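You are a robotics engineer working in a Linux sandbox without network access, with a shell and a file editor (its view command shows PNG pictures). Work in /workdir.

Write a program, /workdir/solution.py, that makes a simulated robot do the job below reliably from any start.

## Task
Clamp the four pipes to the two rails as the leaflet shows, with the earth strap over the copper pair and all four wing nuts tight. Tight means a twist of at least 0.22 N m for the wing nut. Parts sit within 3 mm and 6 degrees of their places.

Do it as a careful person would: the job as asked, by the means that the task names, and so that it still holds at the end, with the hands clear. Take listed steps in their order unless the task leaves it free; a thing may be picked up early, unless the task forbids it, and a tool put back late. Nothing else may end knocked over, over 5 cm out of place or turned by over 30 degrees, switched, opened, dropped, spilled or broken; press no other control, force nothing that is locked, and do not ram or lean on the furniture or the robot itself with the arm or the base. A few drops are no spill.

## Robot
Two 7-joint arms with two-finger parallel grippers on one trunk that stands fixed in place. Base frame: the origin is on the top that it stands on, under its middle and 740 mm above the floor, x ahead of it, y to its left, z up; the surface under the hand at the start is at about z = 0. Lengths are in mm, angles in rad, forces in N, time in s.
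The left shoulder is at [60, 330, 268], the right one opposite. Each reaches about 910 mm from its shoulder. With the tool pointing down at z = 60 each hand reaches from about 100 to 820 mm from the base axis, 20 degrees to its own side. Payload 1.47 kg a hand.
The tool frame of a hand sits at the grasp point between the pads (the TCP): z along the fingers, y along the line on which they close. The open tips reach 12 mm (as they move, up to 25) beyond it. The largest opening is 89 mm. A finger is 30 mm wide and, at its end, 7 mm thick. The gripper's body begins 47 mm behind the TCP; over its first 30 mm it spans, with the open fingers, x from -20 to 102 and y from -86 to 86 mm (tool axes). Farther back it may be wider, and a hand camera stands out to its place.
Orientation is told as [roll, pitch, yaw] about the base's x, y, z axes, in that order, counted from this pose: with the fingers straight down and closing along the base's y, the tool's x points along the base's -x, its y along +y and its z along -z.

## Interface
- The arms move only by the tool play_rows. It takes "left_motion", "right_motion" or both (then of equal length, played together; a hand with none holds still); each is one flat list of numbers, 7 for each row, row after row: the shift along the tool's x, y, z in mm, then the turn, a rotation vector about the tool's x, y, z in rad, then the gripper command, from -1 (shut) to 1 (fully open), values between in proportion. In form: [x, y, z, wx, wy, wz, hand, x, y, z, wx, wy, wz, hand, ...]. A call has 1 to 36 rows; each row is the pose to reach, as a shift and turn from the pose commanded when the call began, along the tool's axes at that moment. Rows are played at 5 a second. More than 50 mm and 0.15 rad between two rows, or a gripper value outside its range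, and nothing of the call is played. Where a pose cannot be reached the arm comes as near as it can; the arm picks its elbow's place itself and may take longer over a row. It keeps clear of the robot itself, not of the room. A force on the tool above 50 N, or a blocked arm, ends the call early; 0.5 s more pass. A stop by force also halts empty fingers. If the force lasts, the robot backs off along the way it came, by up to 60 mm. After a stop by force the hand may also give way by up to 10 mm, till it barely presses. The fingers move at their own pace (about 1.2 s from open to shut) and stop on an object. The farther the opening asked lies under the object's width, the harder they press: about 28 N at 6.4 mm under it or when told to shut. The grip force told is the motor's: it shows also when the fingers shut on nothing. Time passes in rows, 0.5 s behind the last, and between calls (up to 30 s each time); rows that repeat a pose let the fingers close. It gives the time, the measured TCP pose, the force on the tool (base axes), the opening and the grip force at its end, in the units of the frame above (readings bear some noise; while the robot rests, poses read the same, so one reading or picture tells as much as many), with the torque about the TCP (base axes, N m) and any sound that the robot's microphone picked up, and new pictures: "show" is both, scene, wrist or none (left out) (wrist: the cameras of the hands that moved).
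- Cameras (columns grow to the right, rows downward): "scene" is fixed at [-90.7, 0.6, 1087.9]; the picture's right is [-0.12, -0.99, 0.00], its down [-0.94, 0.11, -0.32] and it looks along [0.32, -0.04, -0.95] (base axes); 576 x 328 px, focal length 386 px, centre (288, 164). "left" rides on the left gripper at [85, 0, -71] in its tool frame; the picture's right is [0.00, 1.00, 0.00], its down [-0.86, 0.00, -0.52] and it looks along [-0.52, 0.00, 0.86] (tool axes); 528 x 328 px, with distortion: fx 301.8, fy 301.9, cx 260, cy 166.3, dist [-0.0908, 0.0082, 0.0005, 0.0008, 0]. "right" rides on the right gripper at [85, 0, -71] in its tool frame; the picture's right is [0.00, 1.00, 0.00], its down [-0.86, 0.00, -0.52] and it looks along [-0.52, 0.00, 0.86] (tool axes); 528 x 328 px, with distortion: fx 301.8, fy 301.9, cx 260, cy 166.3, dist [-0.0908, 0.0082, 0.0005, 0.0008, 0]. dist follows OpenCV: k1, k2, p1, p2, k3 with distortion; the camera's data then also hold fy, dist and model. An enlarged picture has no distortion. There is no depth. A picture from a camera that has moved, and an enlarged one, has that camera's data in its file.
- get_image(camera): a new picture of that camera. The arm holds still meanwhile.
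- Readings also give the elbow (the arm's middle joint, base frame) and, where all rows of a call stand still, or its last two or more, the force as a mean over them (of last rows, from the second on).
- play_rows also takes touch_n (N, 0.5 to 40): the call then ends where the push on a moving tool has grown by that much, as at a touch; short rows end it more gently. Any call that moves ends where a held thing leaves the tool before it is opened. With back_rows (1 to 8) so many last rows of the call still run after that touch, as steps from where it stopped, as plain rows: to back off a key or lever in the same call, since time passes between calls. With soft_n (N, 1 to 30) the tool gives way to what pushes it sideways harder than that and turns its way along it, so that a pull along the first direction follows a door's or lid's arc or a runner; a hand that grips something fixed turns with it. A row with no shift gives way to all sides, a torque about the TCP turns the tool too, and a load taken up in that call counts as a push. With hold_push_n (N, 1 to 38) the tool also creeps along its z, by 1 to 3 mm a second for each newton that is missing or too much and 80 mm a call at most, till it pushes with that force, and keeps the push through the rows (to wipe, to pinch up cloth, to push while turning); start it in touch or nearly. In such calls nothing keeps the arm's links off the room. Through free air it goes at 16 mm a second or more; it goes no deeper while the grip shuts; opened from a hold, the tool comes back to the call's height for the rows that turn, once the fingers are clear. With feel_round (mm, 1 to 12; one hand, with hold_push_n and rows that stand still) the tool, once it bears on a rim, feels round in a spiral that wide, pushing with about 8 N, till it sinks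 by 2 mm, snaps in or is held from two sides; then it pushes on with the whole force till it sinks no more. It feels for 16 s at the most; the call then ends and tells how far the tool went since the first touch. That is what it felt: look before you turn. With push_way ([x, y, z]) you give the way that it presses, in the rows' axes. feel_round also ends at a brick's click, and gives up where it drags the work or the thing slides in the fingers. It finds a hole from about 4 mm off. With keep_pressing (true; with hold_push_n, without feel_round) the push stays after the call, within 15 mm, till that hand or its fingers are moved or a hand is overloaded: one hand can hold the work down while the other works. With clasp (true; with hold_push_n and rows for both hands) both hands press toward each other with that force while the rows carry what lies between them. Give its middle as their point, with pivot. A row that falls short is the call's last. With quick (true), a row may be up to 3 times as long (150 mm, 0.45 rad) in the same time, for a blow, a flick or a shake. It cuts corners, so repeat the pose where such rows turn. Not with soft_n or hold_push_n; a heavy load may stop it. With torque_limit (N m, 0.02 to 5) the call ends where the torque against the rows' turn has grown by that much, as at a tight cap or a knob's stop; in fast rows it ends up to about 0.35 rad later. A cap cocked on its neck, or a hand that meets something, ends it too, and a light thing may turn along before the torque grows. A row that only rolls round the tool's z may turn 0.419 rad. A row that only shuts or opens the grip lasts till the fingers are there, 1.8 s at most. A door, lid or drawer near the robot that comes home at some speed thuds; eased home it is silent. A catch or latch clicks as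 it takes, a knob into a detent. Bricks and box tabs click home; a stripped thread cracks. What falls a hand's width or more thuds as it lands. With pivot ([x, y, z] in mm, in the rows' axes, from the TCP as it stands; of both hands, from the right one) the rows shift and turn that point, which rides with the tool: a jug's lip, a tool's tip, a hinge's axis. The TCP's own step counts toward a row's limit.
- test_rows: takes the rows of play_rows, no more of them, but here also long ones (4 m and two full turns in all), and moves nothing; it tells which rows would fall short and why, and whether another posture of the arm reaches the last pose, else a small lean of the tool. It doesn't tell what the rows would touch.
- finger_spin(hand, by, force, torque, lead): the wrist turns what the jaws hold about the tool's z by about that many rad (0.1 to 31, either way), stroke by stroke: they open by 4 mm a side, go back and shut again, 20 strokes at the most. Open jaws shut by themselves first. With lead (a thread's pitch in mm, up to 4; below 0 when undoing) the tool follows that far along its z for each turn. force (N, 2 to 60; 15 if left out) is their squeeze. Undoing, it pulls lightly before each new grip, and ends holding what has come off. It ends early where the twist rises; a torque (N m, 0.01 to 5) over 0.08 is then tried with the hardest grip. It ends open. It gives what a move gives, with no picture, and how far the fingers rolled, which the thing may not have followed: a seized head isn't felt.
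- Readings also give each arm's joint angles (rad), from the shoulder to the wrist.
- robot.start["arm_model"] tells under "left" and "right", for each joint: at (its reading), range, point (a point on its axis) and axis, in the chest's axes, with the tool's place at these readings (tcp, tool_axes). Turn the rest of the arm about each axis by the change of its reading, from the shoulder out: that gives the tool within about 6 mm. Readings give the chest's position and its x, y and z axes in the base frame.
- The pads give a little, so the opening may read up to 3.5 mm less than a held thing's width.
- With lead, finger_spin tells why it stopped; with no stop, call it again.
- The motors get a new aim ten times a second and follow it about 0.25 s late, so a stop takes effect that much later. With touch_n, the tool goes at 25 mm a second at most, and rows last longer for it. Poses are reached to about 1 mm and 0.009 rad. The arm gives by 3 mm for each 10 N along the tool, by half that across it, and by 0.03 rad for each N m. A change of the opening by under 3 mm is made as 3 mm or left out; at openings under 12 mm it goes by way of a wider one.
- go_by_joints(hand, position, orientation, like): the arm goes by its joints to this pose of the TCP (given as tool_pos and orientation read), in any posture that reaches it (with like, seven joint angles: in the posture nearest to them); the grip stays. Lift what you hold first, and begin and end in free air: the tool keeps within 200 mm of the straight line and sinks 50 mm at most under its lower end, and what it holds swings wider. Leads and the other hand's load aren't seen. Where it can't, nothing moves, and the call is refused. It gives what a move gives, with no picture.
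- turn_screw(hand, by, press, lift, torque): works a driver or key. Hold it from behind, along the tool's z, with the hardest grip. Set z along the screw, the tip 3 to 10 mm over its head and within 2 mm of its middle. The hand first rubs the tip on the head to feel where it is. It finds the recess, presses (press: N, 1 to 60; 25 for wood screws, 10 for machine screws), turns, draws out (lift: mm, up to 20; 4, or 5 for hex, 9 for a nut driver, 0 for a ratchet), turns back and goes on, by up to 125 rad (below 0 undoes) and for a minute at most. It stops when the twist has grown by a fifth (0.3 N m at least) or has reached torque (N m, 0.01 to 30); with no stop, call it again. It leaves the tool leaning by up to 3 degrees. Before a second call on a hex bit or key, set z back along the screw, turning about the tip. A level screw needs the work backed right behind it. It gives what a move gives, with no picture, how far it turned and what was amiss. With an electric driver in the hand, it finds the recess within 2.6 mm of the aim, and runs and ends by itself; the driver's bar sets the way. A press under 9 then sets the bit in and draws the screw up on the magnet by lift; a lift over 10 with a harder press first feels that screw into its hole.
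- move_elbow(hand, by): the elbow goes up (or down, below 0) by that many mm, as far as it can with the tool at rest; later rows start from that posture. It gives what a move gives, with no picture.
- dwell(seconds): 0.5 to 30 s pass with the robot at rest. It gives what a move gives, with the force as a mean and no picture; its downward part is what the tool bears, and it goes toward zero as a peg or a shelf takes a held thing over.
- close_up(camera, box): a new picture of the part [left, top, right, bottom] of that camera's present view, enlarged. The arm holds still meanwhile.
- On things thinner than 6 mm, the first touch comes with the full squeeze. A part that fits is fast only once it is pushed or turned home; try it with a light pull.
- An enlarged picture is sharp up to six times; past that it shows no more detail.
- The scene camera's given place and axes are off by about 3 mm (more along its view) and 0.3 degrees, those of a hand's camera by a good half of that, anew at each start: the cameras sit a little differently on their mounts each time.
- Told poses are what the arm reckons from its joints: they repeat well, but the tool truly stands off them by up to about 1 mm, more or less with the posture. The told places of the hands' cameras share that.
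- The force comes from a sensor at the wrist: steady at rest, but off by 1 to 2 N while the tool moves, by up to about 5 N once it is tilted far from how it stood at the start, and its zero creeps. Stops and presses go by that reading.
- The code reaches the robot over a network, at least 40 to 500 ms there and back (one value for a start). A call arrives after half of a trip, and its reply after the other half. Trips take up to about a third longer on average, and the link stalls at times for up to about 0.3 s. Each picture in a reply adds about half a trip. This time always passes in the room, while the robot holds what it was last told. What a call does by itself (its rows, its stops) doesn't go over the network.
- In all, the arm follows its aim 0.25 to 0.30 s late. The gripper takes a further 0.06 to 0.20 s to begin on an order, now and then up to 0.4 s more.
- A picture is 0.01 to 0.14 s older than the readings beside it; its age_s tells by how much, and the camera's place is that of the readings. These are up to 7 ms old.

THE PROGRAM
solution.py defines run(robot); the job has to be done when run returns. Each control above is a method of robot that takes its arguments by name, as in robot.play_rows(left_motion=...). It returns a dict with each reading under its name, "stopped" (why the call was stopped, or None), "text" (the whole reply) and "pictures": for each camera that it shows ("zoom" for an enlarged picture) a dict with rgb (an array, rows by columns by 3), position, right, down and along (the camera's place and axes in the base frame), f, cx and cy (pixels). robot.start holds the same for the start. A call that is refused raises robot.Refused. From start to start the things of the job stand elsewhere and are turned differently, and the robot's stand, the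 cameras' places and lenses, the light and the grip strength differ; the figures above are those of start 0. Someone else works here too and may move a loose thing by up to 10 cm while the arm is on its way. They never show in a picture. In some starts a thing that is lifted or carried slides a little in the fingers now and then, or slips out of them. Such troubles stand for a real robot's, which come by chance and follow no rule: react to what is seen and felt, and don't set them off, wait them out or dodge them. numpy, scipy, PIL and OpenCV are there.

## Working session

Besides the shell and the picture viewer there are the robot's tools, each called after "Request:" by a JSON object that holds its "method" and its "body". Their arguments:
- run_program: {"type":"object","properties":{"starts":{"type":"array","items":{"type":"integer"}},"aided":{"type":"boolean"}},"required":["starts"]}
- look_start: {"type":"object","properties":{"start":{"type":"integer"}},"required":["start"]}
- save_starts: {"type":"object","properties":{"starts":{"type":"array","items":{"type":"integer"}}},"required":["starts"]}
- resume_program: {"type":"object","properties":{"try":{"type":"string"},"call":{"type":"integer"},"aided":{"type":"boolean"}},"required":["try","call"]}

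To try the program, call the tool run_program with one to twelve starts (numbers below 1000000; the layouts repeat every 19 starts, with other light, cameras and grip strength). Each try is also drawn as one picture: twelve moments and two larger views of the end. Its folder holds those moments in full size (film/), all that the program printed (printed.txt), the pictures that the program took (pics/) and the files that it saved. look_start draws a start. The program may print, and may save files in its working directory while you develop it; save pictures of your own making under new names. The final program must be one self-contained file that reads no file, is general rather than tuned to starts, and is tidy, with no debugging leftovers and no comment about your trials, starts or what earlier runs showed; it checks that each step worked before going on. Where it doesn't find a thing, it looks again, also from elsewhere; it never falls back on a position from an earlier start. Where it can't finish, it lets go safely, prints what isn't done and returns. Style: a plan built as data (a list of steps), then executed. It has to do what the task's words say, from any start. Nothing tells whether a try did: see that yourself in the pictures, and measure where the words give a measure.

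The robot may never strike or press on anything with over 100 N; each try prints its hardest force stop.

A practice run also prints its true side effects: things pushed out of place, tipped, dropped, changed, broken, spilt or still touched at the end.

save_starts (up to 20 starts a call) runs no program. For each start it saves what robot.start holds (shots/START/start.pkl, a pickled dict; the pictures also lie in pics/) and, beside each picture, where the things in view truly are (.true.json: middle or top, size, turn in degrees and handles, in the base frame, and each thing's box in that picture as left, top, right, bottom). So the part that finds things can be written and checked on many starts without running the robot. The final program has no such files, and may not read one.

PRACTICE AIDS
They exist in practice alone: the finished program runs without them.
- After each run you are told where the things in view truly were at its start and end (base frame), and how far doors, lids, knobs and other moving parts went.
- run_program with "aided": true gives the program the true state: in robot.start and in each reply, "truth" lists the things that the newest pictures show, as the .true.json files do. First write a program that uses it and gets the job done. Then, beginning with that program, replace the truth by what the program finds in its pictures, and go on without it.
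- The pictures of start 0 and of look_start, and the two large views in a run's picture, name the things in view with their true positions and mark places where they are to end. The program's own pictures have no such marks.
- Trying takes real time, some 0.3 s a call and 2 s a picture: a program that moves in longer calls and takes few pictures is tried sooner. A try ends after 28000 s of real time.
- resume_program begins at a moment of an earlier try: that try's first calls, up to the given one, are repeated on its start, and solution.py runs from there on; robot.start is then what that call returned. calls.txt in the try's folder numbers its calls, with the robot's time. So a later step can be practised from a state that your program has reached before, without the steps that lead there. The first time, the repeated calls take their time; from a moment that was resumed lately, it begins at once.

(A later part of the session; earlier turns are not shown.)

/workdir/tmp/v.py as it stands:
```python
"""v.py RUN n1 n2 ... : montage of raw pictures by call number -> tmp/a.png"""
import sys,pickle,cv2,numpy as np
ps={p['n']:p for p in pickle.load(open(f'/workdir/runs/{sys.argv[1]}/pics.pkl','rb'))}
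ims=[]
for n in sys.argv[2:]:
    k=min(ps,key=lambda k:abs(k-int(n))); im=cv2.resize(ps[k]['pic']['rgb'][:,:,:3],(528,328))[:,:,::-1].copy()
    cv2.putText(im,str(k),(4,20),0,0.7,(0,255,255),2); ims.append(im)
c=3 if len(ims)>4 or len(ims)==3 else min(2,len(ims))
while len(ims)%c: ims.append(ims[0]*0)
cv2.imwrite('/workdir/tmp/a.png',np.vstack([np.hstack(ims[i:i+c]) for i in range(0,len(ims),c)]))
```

```bash
cd /workdir; for r in runs/07[456]_*; do echo -n "${r#runs/} "; grep -B1 "PRINT done: [a-z]* pipe" $r/log.txt | grep confirm | sed 's/.*confirm \[ *\([-0-9.]*\).*\] \([0-9.]*\).*/\1(\2)/' | tr '\n' ' '; grep " cal " $r/log.txt | sed 's/.*\] \[ *\([0-9.]*\) .*/\1/' | tr '\n' ' '; grep LOOK $r/log.txt | cut -d' ' -f7-10; done; python3 tmp/v.py 076_start255 302 318 338 359 1178 1184
```

```text
074_start195 0.4(0.66) -0.1(0.62) -0.7(0.62) -0.7(0.73) 341.2 340.1 0.85/1.3 0.87/0.7 0.88/0.8 0.92/1.1
074_start237 1.5(0.57) -0.2(0.68) -0.4(0.63) 0.9(0.64) 339.2 341.4 0.78/1.2 0.90/1.4 0.93/1.7 0.92/1.7
074_start238 1.(0.61) 0.(0.65) -0.3(0.66) 0.6(0.65) 342.1 339.5 0.81/2.3 0.88/1.3 0.93/1.3 0.93/1.1
074_start239 -0.9(0.72) -1.(0.74) -0.(0.71) -0.2(0.74) 340.1 339.4 0.86/1.2 0.97/1.5 0.94/1.1 0.93/1.0
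074_start240 -0.(0.67) 0.4(0.68) 0.3(0.55) 0.5(0.65) 339.5 339.9 0.80/1.2 0.90/1.2 0.90/1.7 0.91/1.6
074_start241 -0.4(0.57) -0.7(0.67) 0.3(0.73) -0.5(0.75) 339.9 340.3 0.72/1.0 0.85/1.9 0.94/1.7 0.89/1.6
074_start242 -0.4(0.64) -0.3(0.73) 0.(0.68) 0.7(0.63) 340.3 340.4 0.86/2.1 0.81/0.9 0.87/0.4 0.93/0.4
074_start243 0.5(0.65) -0.1(0.77) -0.7(0.68) -0.(0.55) 340.3 [58|44] cal left [0. 0. 0. 0. 0. 0.] None 0.85/1.5 0.86/1.5 0.96/1.4 0.90/1.4
074_start244 0.2(0.70) 0.2(0.73) -0.4(0.66) -0.7(0.64) 340.4 339.9 0.89/1.4 0.83/0.4 0.92/0.7 0.87/0.9
074_start245 -1.1(0.69) -0.7(0.59) -0.3(0.66) -0.1(0.71) 339.4 [62|45] cal left [0. 0. 0. 0. 0. 0.] None 0.79/1.3 0.85/1.2 0.93/0.9 0.91/0.5
075_start246 -0.(0.71) 0.3(0.73) -0.1(0.58) 0.1(0.63) 339.8 340.7 0.82/2.6 0.91/0.3 0.90/0.9 0.91/1.0
075_start247 0.(0.66) 0.2(0.59) 0.3(0.66) -0.1(0.60) 340.1 339.3 0.85/2.4 0.87/2.1 0.90/1.9 0.90/1.6
075_start248 -0.2(0.74) -0.5(0.70) 0.6(0.74) -0.3(0.64) 339.6 340.6 0.86/1.7 0.88/1.3 0.89/1.4 0.89/1.1
075_start249 -0.1(0.54) 0.(0.69) 0.3(0.67) -1.(0.57) 340.7 340.5 0.83/0.6 0.87/1.2 0.94/1.4 0.94/1.4
075_start250 -0.6(0.70) 0.5(0.72) -0.4(0.66) 0.3(0.64) 339.6 339.9 0.82/1.3 0.81/1.1 0.90/1.4 0.89/0.9
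075_start251 -0.6(0.54) -0.8(0.59) 0.4(0.65) -0.3(0.66) 340.9 339.6 0.86/1.7 0.90/1.3 0.96/1.1 0.94/1.2
075_start252 0.4(0.59) 0.9(0.58) -1.8(0.63) -0.2(0.72) 340.4 341.1 0.87/2.2 0.83/1.8 0.87/2.2 0.91/1.6
075_start253 -0.5(0.52) 0.1(0.73) -0.1(0.70) -0.4(0.69) 289.4 290.1 0.90/1.3 0.87/0.4 0.96/1.5 0.89/1.3
075_start254 0.9(0.47) 0.3(0.70) 0.9(0.63) -0.2(0.68) 339.7 338.8 0.89/2.0 0.79/1.6 0.87/1.1 0.92/0.9
075_start255 340.9 340.3 076_start255 -0.4(0.75) -1.6(0.74) -0.9(0.73) 0.2(0.63) 341. 340.5 0.82/1.2 0.71/1.5 0.94/1.0 0.88/0.9
076_start257 -0.6(0.72) -0.1(0.63) 0.1(0.66) 0.2(0.72) 340.8 340. 0.84/1.6 0.92/0.7 0.96/1.3 0.90/0.9
076_start258 0.1(0.52) -0.6(0.60) 0.7(0.74) 0.6(0.56) 340. 340.4 0.82/0.8 0.80/0.9 0.87/1.1 0.91/0.4
076_start262 -0.7(0.59) -0.1(0.58) -0.1(0.75) 0.8(0.71) 340.7 [61|46] cal left [0. 0. 0. 0. 0. 0.] None 0.88/0.9 0.94/1.2 0.95/1.2 0.94/1.5
```

View /workdir/tmp/a.png

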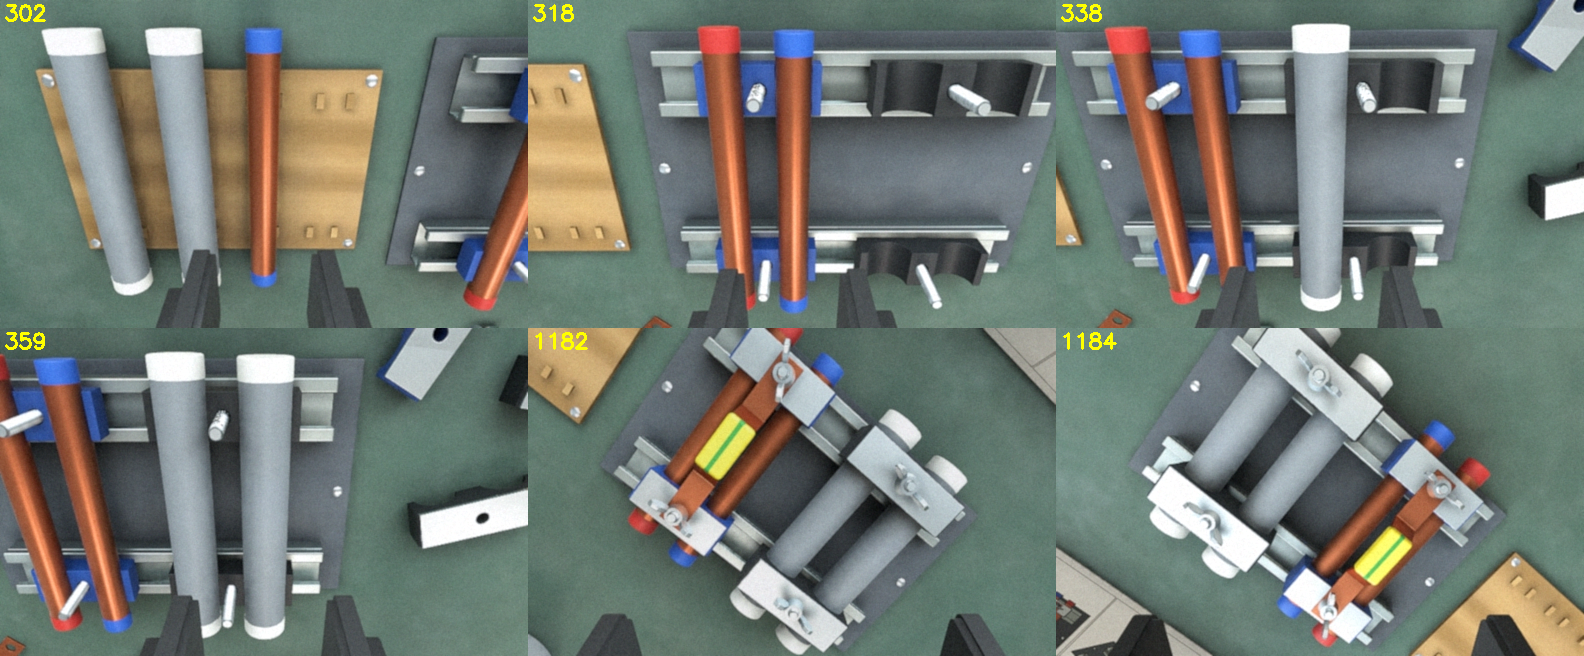

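```bash
cd /workdir; ls; wc -l src/*; cat src/i_job.py
```

```text
dev
pics
runs
shots
solution.py
src
src_033
src_036
src_048
src_053
src_061
src_067
src_073
src_074
start0
tmp
    97 src/a_core.py
    78 src/b_kin.py
   203 src/c_arm.py
   225 src/d_shapes.py
   169 src/e_vision.py
   341 src/f_find.py
   284 src/g_room.py
   302 src/h_grasp.py
   718 src/i_job.py
   102 src/j_plan.py
  2519 total
# ---------------------------------------------------------------------------------------------
# Looking, fetching and putting down
# ---------------------------------------------------------------------------------------------

RELAY_COST, RELEASE, SECTORS, SPIN_OPENING = 4, 7, (210, 180, 150), 50
SLIDES = list(product((-4, 0, 4), (0, 4, 8), (-16, -8, 0, 8, 16)))
LONG_SLIDES = [(x, 0, 0) for x in range(-24, 25, 4) if abs(x) > 4]
SAGS = [(0, z, 0) for z in (2, 4, 6, 8)]


class Workplace:
    """Both arms and what they know of the room."""

    def __init__(self, robot, kinds):
        self.arms = [Arm(robot, side) for side in ('left', 'right')]
        self.arms[1].other, self.arms[0].other = self.arms
        self.room = Room([arm.chain.shoulder for arm in self.arms])
        self.kinds, self.plates, self.mishaps, self.losses, self.phantoms = kinds, {}, [], [], []
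        self.refused, self.detours = [], Counter()

    def wanted(self, kind):
        return self.kinds.count(kind) - sum(part.kind is kind for part in self.room.mounted)

    def user_of(self, step):
        """The arm that is best placed for the step's seat."""
        def drawbacks(arm):
            unable = step.kind is not None and not self.seat_poses(arm, step, plain_hold(step.kind))
            return unable, abs(arm.radius(moved(self.plates[arm], step.seat[:3, 3])) - 450)
        return min(self.plates, key=drawbacks)

    def send(self, arm, goal, final=None):
        (posture,), (able,) = arm.chain.postures(goal, None if final is None else arm.chain.postures(final)[0])
        return able and travel(arm, self.room.space(), goal, posture)

    def park(self, arm):
        if distance(arm.aim, arm.parking) > 20:
            self.send(arm, arm.parking)

    def move(self, arm, goal, final=None):
        """Take an arm through free air to a pose from which it can go on to the final one; tells whether it did."""
        self.park(arm.other)
        return self.send(arm, goal, final)

    def view(self, arm, target, reach, bearing=None, pitch=25):
        """Bring the camera to where it sees the target, as near to that bearing and pitch as it can get."""
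        space, choices = self.room.space(), np.array(list(product(range(0, 360, 20), (30, 15, 0, -15))))
        tools = np.array([viewpoint(target, turned, reach, tipped, above=8) for turned, tipped in choices])
        joints, able = space.reach(arm, tools, round(arm.opening), 16, 30)
        able &= space.in_sight((tools @ CAMERA)[:, :3, 3], target)
        costs = np.abs(choices[:, 1] - pitch) / 15 + strain(arm, joints, arm.opening) + (
            0.5 * np.abs(joints - arm.joints).sum(1) if bearing is None
            else np.abs((choices[:, 0] - bearing + 180) % 360 - 180) / 15)
        return any(self.move(arm, tools[i]) for i in [i for i in np.argsort(costs) if able[i]][:6])

    def sweep(self, arm, depth):
        """Pictures of the arm's half of the table, taken along a line at this depth; they show its camera's cast."""
        shoulder, pictures = arm.chain.shoulder[1], []
        for y in shoulder + np.sign(shoulder) * np.arange(-230, 571, 200):
            outward = 90 * np.sign(y - shoulder)
            if any(self.move(arm, viewpoint((depth, y, 0), b, 450, 21, 10)) for b in (outward, -outward)):
                pictures += [arm.photo(box) for box in ((0, 0, 330, 215), (198, 0, 528, 215))]
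        if pictures:
            arm.cast = colour_cast(pictures)
        for picture in pictures:
            picture.cast = arm.cast
        return pictures

    def survey(self):
        """Find the plate, the rack and the leaflet, measure the cameras on the plate, and find the loose parts."""
        room, pictures = self.room, {}
        for arm in self.arms:
            if arm.aim[2, 3] < 350:
                arm.go(raised(arm.aim, 350 - arm.aim[2, 3]))
        for depth in (320, 400, 260):
            pictures.update({picture: arm for arm in self.arms[::-1] for picture in self.sweep(arm, depth)})
            table = TopView(pictures)
            found = [(shape, *find_fixture(pictures, shape, table.match(pattern, yaws)), least)
                     for shape, pattern, yaws, least in FIXTURES]
            if all(borne > least for *_, borne, least in found):
                break
        else:
            raise Trouble("the plate, the rack and the leaflet didn't all show")
        rack, leaflet, plate = (place for _, place, *_ in found)
        room.fixtures += [(RACK, rack), (LEAFLET, leaflet), (PLATE, plate)]
        room.clutter = TopView(pictures, room.things()).clutter(TALLEST)
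        for arm in self.arms[::-1]:
            self.calibrate(arm)
        if not self.plates:
            raise Trouble("no camera gets a good view of the plate")
        for picture, arm in pictures.items():
            picture.camera = picture.told @ arm.mount
        room.fixtures[-3] = RACK, find_fixture(pictures, RACK, rack)[0]
        for picture in pictures:
            self.take_in(picture, set(self.kinds), DOUBTFUL)
            picture.forget()
        room.loose = [part for part in room.loose if part.quality > SURE or self.is_lacking(part.kind)]
        room.clutter = TopView(pictures, room.things()).clutter(TALLEST)

    def calibrate(self, arm):
        """Measure the plate, and how the arm's camera sits, from four sides; in doubt, from four others."""
        middle, best = moved(self.room.plate, (0, 0, 30)), 0.6
        outward = np.degrees(np.arctan2(*(middle - arm.chain.shoulder)[1::-1]))
        for turned in (outward, outward + 40) if arm.radius(middle) < 760 else ():
            pictures = [arm.photo((40, 0, 488, 278))
                        for bearing, pitch, reach in ((-120, 10, 330), (-40, 25, 300), (40, 0, 330), (130, 15, 300))
                        if self.view(arm, middle, reach, turned + bearing, pitch)]
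            if len(pictures) < 3:
                continue
            mount, plate, borne = calibrate(pictures, PLATE, self.room.plate)
            if borne > best:
                plate = max((plate, plate @ turn('z', 180)),
                            key=lambda place: support([match_edges(picture, STUDS, place, 1) for picture in pictures]))
                best, arm.mount, self.plates[arm], self.room.fixtures[-1] = borne, mount, plate, (PLATE, plate)
            if best > 0.8:
                return

    def take_in(self, picture, kinds, least, every_rest=False):
        """Bring the list of loose parts up to date with what a picture shows with at least this quality."""
        room = self.room
        settled = picture.shown(room.fixtures + [(part.kind.shape, part.place) for part in room.mounted])
        for seen in sorted(spot_parts(picture, kinds, settled, every_rest), key=lambda part: -part.quality):
            rivals = [part for part in room.loose if part.clashes(seen)]
            if self.is_likely(seen) and seen.quality > max([least] + [part.quality for part in rivals]):
                room.loose = [part for part in room.loose if part not in rivals] + [seen]

    def known(self, kind):
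        return [part for part in self.room.loose if part.kind is kind and part.quality > SURE]

    def is_lacking(self, kind):
        return len(self.known(kind)) < self.wanted(kind)

    def is_likely(self, seen):
        """Whether a sighting is within reach, and neither of the robot, nor of the leaflet, nor of a mistaken thing."""
        if min(arm.radius(seen.middle) for arm in self.arms) > 850:
            return False
        on_robot = any(np.linalg.norm((seen.middle - moved(foot, (-back, 0, 0)))[:2]) < 62
                       for shape, foot in self.room.fixtures[:3] for back in (0, 70 * (shape is COLUMN)))
        x, y, _ = moved(inverse(self.room.fixtures[-2][1]), seen.middle)
        mistaken = seen.quality < 0.85 and any(
            part.kind is seen.kind and np.linalg.norm(part.middle - seen.middle) < 12 for part in self.phantoms)
        return not (on_robot or mistaken or (x > 0 and abs(y) < 215))

    def scan(self, kind, spot, bearing):
        """Look at a spot of the table; tells whether a part of this kind has turned up there."""
        room = self.room
        spot = np.array([*spot[:2], min(40, room.space().ground(spot))])
        arms = sorted(self.arms, key=lambda arm: abs(arm.radius(spot) - 350))
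        arm = next((arm for arm in arms if self.view(arm, spot, 330, bearing)), None)
        if arm is None:
            return False
        picture = arm.photo((40, 0, 488, 278))
        room.loose = [part for part in room.loose if not vanished(picture, part)]
        earlier = self.known(kind)
        self.take_in(picture, {other for other in self.kinds if self.wanted(other)}, SURE)
        if len(self.known(kind)) <= len(earlier):
            self.take_in(picture, {kind}, DOUBTFUL, every_rest=True)
        for part in [part for part in self.known(kind) if part not in earlier]:
            if part.quality > PLAIN:
                room.clear_around(part)
            if room.space(without=part).sunk(kind.shape, part.place) > 0.05:
                room.loose.remove(part)
                if not self.rummage(kind, part.middle):
                    room.loose.append(replace(part, quality=SURE))
        return len(self.known(kind)) > len(earlier)

    def rummage(self, kind, spot):
        """Look at a spot from four sides; tells whether a part of this kind has turned up on or between other things."""
        room, spot, pictures = self.room, np.array([*spot[:2], 40]), []
        room.loose = [part for part in room.loose if part.quality > SURE or np.linalg.norm(part.middle - spot) > 100]
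        for arm in sorted(self.arms, key=lambda arm: abs(arm.radius(spot) - 400)):
            if len(pictures) < 3 and not arm.load:
                arm.set_grip(FULL_OPENING)
                pictures += [arm.photo_of(spot[None], HEAP_REACH + kind.shape.radius)
                             for bearing, pitch in ((0, 0), (90, 15), (180, 0), (270, 15))
                             if self.view(arm, spot, 300, heading(room.plate) + bearing, pitch)]
        seen = sight_perched(pictures, kind, spot, room) if len(pictures) > 1 else None
        if seen is None or seen.quality <= SURE:
            return False
        room.loose.append(seen)
        return True

    def looks(self, kind, near):
        """Where to look for a part: around where it may be, where one was lost before, and all over the table."""
        yield from product([self.scan], [near], (None, 0, 120, 240))
        if self.is_lacking(kind) and self.detours['vain search'] < 3:
            lost_at = [spot for other, spot in self.losses[::-1] if other is kind and spot is not near][:2]
            yield from product([self.scan], lost_at, (60, 180, 300))
            heaps = list(moved(self.room.plate, lattice(span(55), span(115), (0, 0), 115)))
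            heaps += [near] * int(min(np.linalg.norm((spot - near)[:2]) for spot in heaps) > 80)
            spots = lattice((90, 550), span(840), (0, 0), 240)
            yield from sorted([*product([self.rummage], heaps), *product([self.scan], spots, [None])],
                              key=lambda look: min(np.linalg.norm((look[1] - spot)[:2]) for spot in (near, *lost_at)))
            self.detours['vain search'] += 1

    def search(self, kind, near):
        """Look until a part of this kind turns up; if none does, the doubtful sightings are kept for a closer look."""
        earlier = list(self.room.loose)
        if any(look(kind, *where) for look, *where in self.looks(kind, near)):
            self.room.loose = [part for part in self.room.loose if part.quality > SURE or part in earlier]
        else:
            self.phantoms.clear()

    def inspect(self, arm, part):
        """Measure a loose part from close by."""
        kind, shape = part.kind, part.kind.shape
        picture = arm.photo_of(moved(part.place, shape.corners), 18)
        others = picture.shown(self.room.things(without=part))

        def refit(place, slack):
            place, borne = fit([picture], shape, place, slack, 4, others=others)
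            return Sighting(kind, place, borne * min(1, likeness(picture, shape, place, others) * (1 + part.perched)))
        seen = refit(part.place, (4, 4, 0.3, 0.5, 0.5, 4))
        if not part.perched and (seen.quality < PLAIN or kind is NUT):
            spot = moved(part.place, shape.middle if kind.anchor is None else kind.anchor)
            floor = max(0, moved(part.place, shape.corners)[:, 2].min())
            rival = sight(picture, kind, (*spot[:2], floor * (floor > 2)), 14, range(len(kind.rests)), others)
            seen = max(seen, refit(rival.place, (2, 2, 0.5, 3, 3, 2)), key=lambda option: option.quality)
        if seen.quality < SURE - 0.1 * (part.quality > SURE):
            self.room.loose.remove(part)
            self.phantoms.append(part)
            raise Missing(f"the {kind.name} isn't where it was seen", kind, part.middle)
        part.place, part.quality = seen.place, max(seen.quality, SURE + 0.01)

    def is_refused(self, arm, tool):
        return any(by is arm and distance(tool, other) < 12 and angle_between(tool, other) < 7
                   for by, other in self.refused)

    def seat_poses(self, arm, step, load, headroom=0.5):
        """Tool poses at which the arm can mount what it holds, with their costs, the best first."""
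        if arm not in self.plates:
            return []
        space, seat, grip = self.room.space(), self.plates[arm] @ step.seat, load.grip
        tools = np.array([seat @ turn('z', yaw) @ inverse(load.place) for yaw in step.yaws])
        joints, able = space.reach(arm, tools, grip.width + RELEASE, 0, headroom)
        able &= (lean(tools) < step.lean) & space.reach(arm, raised(tools, 75), grip.width, 6, 3, joints)[1]
        costs = strain(arm, joints, grip.opening) + lean(tools) / 15
        if step.kind is NUT:
            for angle in range(30, step.sweep + 1, 30):
                turned = joints + np.eye(7)[6] * arm.chain.clockwise * np.radians(angle)
                able &= np.abs(turned[:, 6]) < arm.chain.limits[6, 1] - 0.05
                able &= space.fits_hand(tools @ turn('z', angle), SPIN_OPENING, 2, 0.5)
                costs = np.maximum(costs, strain(arm, turned, SPIN_OPENING))
            outward = self.plates[arm][:3, 0] * np.sign(step.seat[0, 3])
            costs += 2 * step.fetch * (1 + tools[:, :3, 0] @ outward)
        return sorted(((costs[i], tools[i]) for i in np.flatnonzero(able) if not self.is_refused(arm, tools[i])),
                      key=lambda option: option[0])

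    def best_grasp(self, step, part):
        """The cheapest way on with this part: straight to the step's seat, by way of a free spot, or a push."""
< truncated lines 279-441 >
...d, borne = refit(np.eye(4))
        if borne < 0.75:
            pads = shift(z=tip_length(load.grip.width) - 5)
            rival, better = max((refit(shift(x, 0, z) @ pads @ turn('y', tilt) @ inverse(pads))
                                 for x, z, tilt in slides), key=lambda result: result[1])
            if better > borne + 0.1:
                held, borne = rival, better
        if borne > 0.45:
            load.place = held
        return borne

    @staticmethod
    def let_go(arm, spare):
        """Open the fingers and draw the hand off; gives the part as it was left."""
        load, arm.load = arm.load, None
        part = Sighting(load.kind, arm.tool @ load.place, 0.9)
        arm.set_grip(min(FULL_OPENING, arm.opening + spare))
        if abs(arm.aim[2, 1]) > 0.4:
            arm.go(arm.aim @ shift(z=-30), 10)
        arm.go(raised(arm.aim, 50), 25)
        return part

    def set_down(self, arm, user):
        """Put the load on a free spot of the table, for the user arm to take it from there."""
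        load = arm.load
        ways = [tool for _, tool in ways_down(load, arm.aim @ load.place) if load.known]
        ways.append(set_down_pose(load, downward((0, 0, 0), 0) @ pose(axes=load.place[:3, :3]))[0])
        for tool in (tool for way in ways for tool in set_down_poses(arm, self.room.space(), way, user)[:4]):
            if not (self.move(arm, raised(tool, 45), tool) and arm.can(arm.line(tool))):
                continue
            arm.go(raised(tool, 35))
            arm.go(raised(tool, -8), 3, touch_n=3)
            if arm.tool[2, 3] < tool[2, 3] - 2.5:
                arm.go(raised(tool, -1))
            if arm.tool[2, 3] < tool[2, 3] + (8 if load.known else 30):
                part = self.let_go(arm, 16)
                part.place = settled(part.kind, part.place)
                self.room.loose.append(part)
                return
            arm.go(raised(tool, 60))
        raise Trouble(f'there is no room to put the {arm.load.kind.name} down')

    def withdraw(self, arm):
        """Put down what the hand still holds, and take it clear of the work."""
        with suppress(Trouble):
            if arm.load:
                self.lift_clear(arm)
                self.set_down(arm, arm)
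        with suppress(Trouble):
            if arm.load:
                arm.go(raised(arm.aim, -arm.aim[2, 3]), 5, touch_n=3)
                self.let_go(arm, 16)
            self.park(arm)


# ---------------------------------------------------------------------------------------------
# Mounting
# ---------------------------------------------------------------------------------------------

THREAD_PITCH, THREAD_START = 1.25, 5
TIGHT, TIGHT_IF_PRISED = 0.42, 0.3  # N m; the second counts once the wings prise the fingers apart


def rolled(tool, angle, step, sinking=0.0):
    """Poses that turn the tool clockwise in steps of so many degrees, and go down by so much for each turn."""
    angles = np.linspace(0, angle, int(np.ceil(abs(angle) / step)) + 1)[1:]
    return [tool @ shift(z=sinking * a / 360) @ turn('z', a) for a in angles]


def hemmed_in(place, part):
    """Whether a loose part lies so near the plate that the pipes, once they are on, leave no room for the fingers."""
    corners = moved(inverse(place.room.plate) @ part.place, part.kind.shape.corners)
    gap = np.linalg.norm(np.maximum(0, np.abs(corners[:, :2]) - 100), axis=1).min()
    by_column = min(arm.radius(part.middle) for arm in place.arms) < 150
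    needed = 25 if part.kind is not NUT or part.place[2, 2] > 0.5 else 130 if by_column else 55
    return part.kind not in PIPES and part.quality > SURE and gap < needed


def make_room(place, step):
    """Move the parts that the pipes would hem in to free spots."""
    for _ in range(12):
        options = [(place.best_grasp(step, part), part) for part in place.room.loose if hemmed_in(place, part)]
        options = [(grasp.cost, part) for grasp, part in options if grasp]
        if not options:
            return
        arm = place.take(step, min(options, key=lambda option: option[0])[1]).arm
        if arm.load:
            place.set_down(arm, place.user_of(step))


def come_over(place, arm, step, tool, height, back=0):
    """Bring the hand over and behind a pose from which it can do the step; tells whether it got there."""
    over = raised(tool, height)
    joints, able = place.room.space().reach(arm, over @ shift(-back), round(arm.opening), 0, 0)
    if able[0] and self_gaps(arm.chain, joints, arm.opening)[0] > 20:
        over = over @ shift(-back)
    if arm.could(tool) and place.move(arm, over, tool):
        if arm.can(arm.line(tool) + rolled(tool, step.sweep, 20)):
            return True
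    place.refused.append((arm, tool))
    return False


def hover(place, arm, step, height, back=0):
    """Bring the load over and behind its seat; gives the seat, turned as the load is."""
    for _, tool in place.seat_poses(arm, step, arm.load, headroom=-2.5)[:8]:
        if come_over(place, arm, step, tool, height, back):
            return tool @ arm.load.place
    place.refused += [(arm, place.plates[arm] @ step.seat @ turn('z', yaw) @ inverse(arm.load.place)) for yaw in step.yaws]
    raise Trouble(f"the {arm.side} hand doesn't get to the seat")


def sight_studs(place, arm, step, seat):
    """The seat, moved to where the camera sees the studs from both sides of the load."""
    tips, tool = moved(place.plates[arm], step.studs), seat @ inverse(arm.load.place)
    above = raised(tool, step.entry + 25)
    shifts = []
    for tip, side in zip(tips[[0, -1]], (1, -1)):
        eye = (above @ CAMERA)[:3, 3]
        ray = tool[:3, :3] @ (-0.17, 0.22 * side, 1)
        view = shift(*(tip - ray * (tip[2] - eye[2]) / ray[2] - eye)) @ above
        if place.room.space().fits_hand(view, arm.load.grip.width, 6, 6, arm.load) and arm.can(arm.line(view)):
            arm.go(view)
            found, shown = find_stud_end(arm.photo_of(tip[None], 12), tip)
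            if shown > 0.45:
                shifts.append(found - tip)
    return shift(*np.mean(shifts, 0)) @ seat if shifts else seat


def over_seat(arm, seat):
    return arm.carried[2, 3] - seat[2, 3]


def lower(arm, seat, height, to=-3, step=4):
    """Come over the seat at this height, and go on down until the load touches something."""
    tool = seat @ inverse(arm.carried) @ arm.tool
    arm.play(arm.line(raised(tool, height + 14)) + [raised(tool, height + h) for h in (7, 2, 0, 0)])
    arm.go(raised(tool, to), step, touch_n=4)


def check_hold(place, arm, seat):
    """Make sure that the load still lies in the fingers as it did."""
    place.measure_load(arm)
    error = between(seat, arm.carried)
    if np.linalg.norm(error[:2]) > 2.5 or np.degrees(np.linalg.norm(error[3:])) > 3:
        raise Trouble(f'the {arm.load.kind.name} has shifted in the fingers')


def slip_on(place, arm, step):
    """Slip a saddle, a top or the strap over its studs."""
    seat = sight_studs(place, arm, step, hover(place, arm, step, step.entry + 40))
    place.measure_load(arm)
    lower(arm, seat, step.entry + 4)
    if over_seat(arm, seat) > 1.5:
        arm.go(raised(arm.aim, -over_seat(arm, seat) - 3), 3, touch_n=6)
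    for push in (6, 12):
        if over_seat(arm, seat) > 1.5:
            check_hold(place, arm, seat)
        if over_seat(arm, seat) > 1.5:
            arm.press([arm.aim] * 3, push, feel_round=4)
    if over_seat(arm, seat) > 2.5:
        raise Trouble(f'the {step.kind.name} stays {over_seat(arm, seat):.0f} mm over its seat')
    confirm(place, arm, step, seat)


def lay_in(place, arm, step):
    """Lay a pipe in the grooves of its saddles."""
    seat = hover(place, arm, step, 75)
    lower(arm, seat, 38, to=-4)
    for push in (6, 9):
        if over_seat(arm, seat) > 1.5:
            arm.go(raised(arm.aim, -over_seat(arm, seat) - 3), 4, touch_n=push)
    if over_seat(arm, seat) > 15:
        raise Trouble(f'the {step.kind.name} stays {over_seat(arm, seat):.0f} mm over its seat')
    confirm(place, arm, step, seat)


def confirm(place, arm, step, seat):
    """Let go, and see whether the part sits."""
    shape, part = step.kind.shape, place.let_go(arm, RELEASE)
    place.room.loose.append(part)
    look = look_pose(arm.aim, shape, seat)
    if arm.can(arm.line(look)):
        arm.go(look)
    picture = arm.photo_of(moved(seat, shape.corners), 8)
    others = picture.shown(place.room.things(without=part))
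    starts, slack = [seat, part.place], (2, 2, 1, 0.5, 0.5, 2)
    if step.kind in PIPES:
        starts, slack = [seat @ shift(x) for x in (0, -5, 5, -10, 10)], (3, 0.3, 0.05, 0.01, 0.01, 0.3)
    part.place, borne = max((fit([picture], shape, start, slack, 3, seat[:3, :3], others) for start in starts),
                            key=lambda result: result[1])
    error = between(seat, part.place)
    if borne < 0.45 or np.linalg.norm(error[:3]) > 2.7 or np.degrees(np.linalg.norm(error[4:])) > 4.5:
        raise Trouble(f"the {step.kind.name} doesn't sit right")
    place.room.loose.remove(part)
    place.room.mounted.append(part)


def start_nut(place, arm, step):
    """Set a wing nut on its stud, and turn it until the thread holds it against a pull."""
    seat = sight_studs(place, arm, step, hover(place, arm, step, step.entry + 30, back=60))
    place.measure_load(arm)
    lower(arm, seat, step.entry + 4, to=step.entry - THREAD_START - 3, step=1.5)
    if over_seat(arm, seat) > step.entry - THREAD_START + 1.5:
        check_hold(place, arm, seat)
        arm.press([arm.aim] * 3, 5, feel_round=3)
    axis = shift(*arm.carried[:2, 3])
    arm.press([axis @ turn('z', -angle) @ inverse(axis) @ arm.aim for angle in range(8, step.sweep + 1, 8)], 4)
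    height = over_seat(arm, seat)
    arm.go(raised(arm.aim, 10), 0.8, touch_n=8)
    if height > step.entry - 2 or over_seat(arm, seat) > height + 4:
        raise Trouble("the wing nut doesn't catch the thread")
    place.room.mounted.append(place.let_go(arm, 20))


def find_nut(place, arm, nut, seat):
    """Measure how far a nut on its stud is turned and how high it stands."""
    picture = arm.photo_of(moved(seat, NUT.shape.corners), 14)
    others = picture.shown(place.room.things(without=nut))
    starts = search(picture, NUT.shape, [seat @ shift(0, y, z) @ turn('z', yaw) for y, z, yaw in product(
        (-1.5, 0, 1.5), np.arange(-3, 9.1, 1.5), range(0, 180, 6))], 0, 3)
    found, borne = max((fit([picture], NUT.shape, start, (0.05, 1, 2, 0.1, 0.1, 5), 2.5, seat[:3, :3], others)
                        for start in starts), key=lambda result: result[1])
    if borne < 0.5:
        raise Trouble("the wing nut doesn't show on its stud")
    nut.place = found


def grip_wings(arm, path, widest=6.5):
    """Follow the path with open fingers, and shut them on the wings."""
    if arm.play(path + path[-1:] * 2, [SPIN_OPENING] * (len(path) + 1) + [0]) or not 2 < arm.opening < widest:
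        raise Trouble("the fingers don't get hold of the wings")


def turn_down(arm, first, sector, height, idle):
    """Turn a nut that stands so far over its seat until it is tight, by strokes within a sector from the pose first.

    Where that is less than half a turn, the fingers turn the wings the rest of the way as they shut.
    """
    def room():
        return sector + 20 - (heading(first) - heading(arm.aim) + 20) % 360

    for _ in range(24):
        angle = max(1, room())
        path = rolled(arm.aim, angle, 20 if height > 2.5 else 8, THREAD_PITCH * (arm.aim[2, 3] > first[2, 3] + 0.6))
        if arm.play(path + path[-1:] * 2, torque_limit=0.15):
            twists = [0]
            for _ in range(int(room() / 2.5) + 2):
                arm.play(rolled(arm.aim, 2.5, 2.5) * 2)
                twists.append(arm.torque[2] - idle)
                if np.mean(twists[-2:]) > (TIGHT if arm.opening < 5.5 else TIGHT_IF_PRISED):
                    return
        height -= THREAD_PITCH * (angle + max(0, 180 - sector)) / 360
        centred = shift(*np.clip(arm.force[:2] / 13, -1, 1)) @ arm.aim
        grip_wings(arm, [centred, *rolled(centred, -min(180, sector), 23)], 6.5 + max(0, 180 - sector) / 2)
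    raise Trouble("the wing nut doesn't get tight")


def tighten(place, step):
    """Turn a wing nut down its stud until it is tight."""
    seat = place.room.plate @ step.seat
    nut = min((part for part in place.room.mounted if part.kind is NUT), key=lambda part: distance(part.place, seat))
    grasp = Load(NUT, inverse(downward((0, 0, step.entry + 2.5 + tip_length(4)), 0)), WING_FLATS)
    place.room.mounted.remove(nut)
    options = [(cost + 2 * (distance(arm.aim, tool) > 150) + (step.sweep - sector) / 5, arm, tool, sector)
               for arm, sector in product(place.arms, SECTORS)
               for cost, tool in place.seat_poses(arm, replace(step, sweep=sector), grasp)]
    place.room.mounted.append(nut)
    for _, arm, first, sector in sorted(options, key=lambda option: option[0]):
        if come_over(place, arm, replace(step, sweep=sector), first, 35):
            break
    else:
        raise Trouble('no hand gets at the wing nut')
    place.refused.append((arm, first))
    seat = first @ grasp.place
    arm.set_grip(SPIN_OPENING + 10)
    find_nut(place, arm, nut, seat)
    height, idle = nut.place[2, 3] - seat[2, 3], arm.torque[2]
    tool = shift(*(nut.place - seat)[:2, 3], max(0, height - 2)) @ first
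    try:
        if arm.go(tool, 5, touch_n=4):
            raise Trouble('the fingers met something on the way to the wings')
        grip_wings(arm, [tool, *rolled(tool, min(sector, (heading(seat) - heading(nut.place) + 10) % 180 - 10), 23)])
        turn_down(arm, first, sector, height, idle)
    finally:
        arm.set_grip(SPIN_OPENING + 10)
        arm.go(raised(arm.aim, 35), 25)
    find_nut(place, arm, nut, pose(seat[:3, 3], arm.aim[:3, :3]) @ LEVEL)
    if nut.place[2, 3] > seat[2, 3] + 3:
        raise Trouble('the wing nut binds before it is down')


def look_over(place, step):
    """See from two sides that every part still sits where it was mounted."""
    arm, room = place.user_of(step), place.room
    middle = moved(room.plate, (0, 0, 45))
    arm.set_grip(FULL_OPENING)
    pictures = [arm.photo_of(middle[None], 125) for bearing in (45, 225)
                if place.view(arm, middle, 320, heading(room.plate) + bearing, 10)]
    if not pictures:
        raise Trouble('no camera gets a view of the work')
    fits = [fit(pictures, part.kind.shape, part.place, (1, 1, 1, 0.5, 0.5, 1), 3, others=room.things(without=part))
            for part in room.mounted]
    shifts = np.array([(found - part.place)[:3, 3] for part, (found, _) in zip(room.mounted, fits)])
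    for part, (_, borne), offset in zip(room.mounted, fits, shifts - np.median(shifts, 0)):
        if borne < 0.25 or np.linalg.norm(offset) > 3:
            raise Trouble(f"a {part.kind.name} doesn't show in its place")
```

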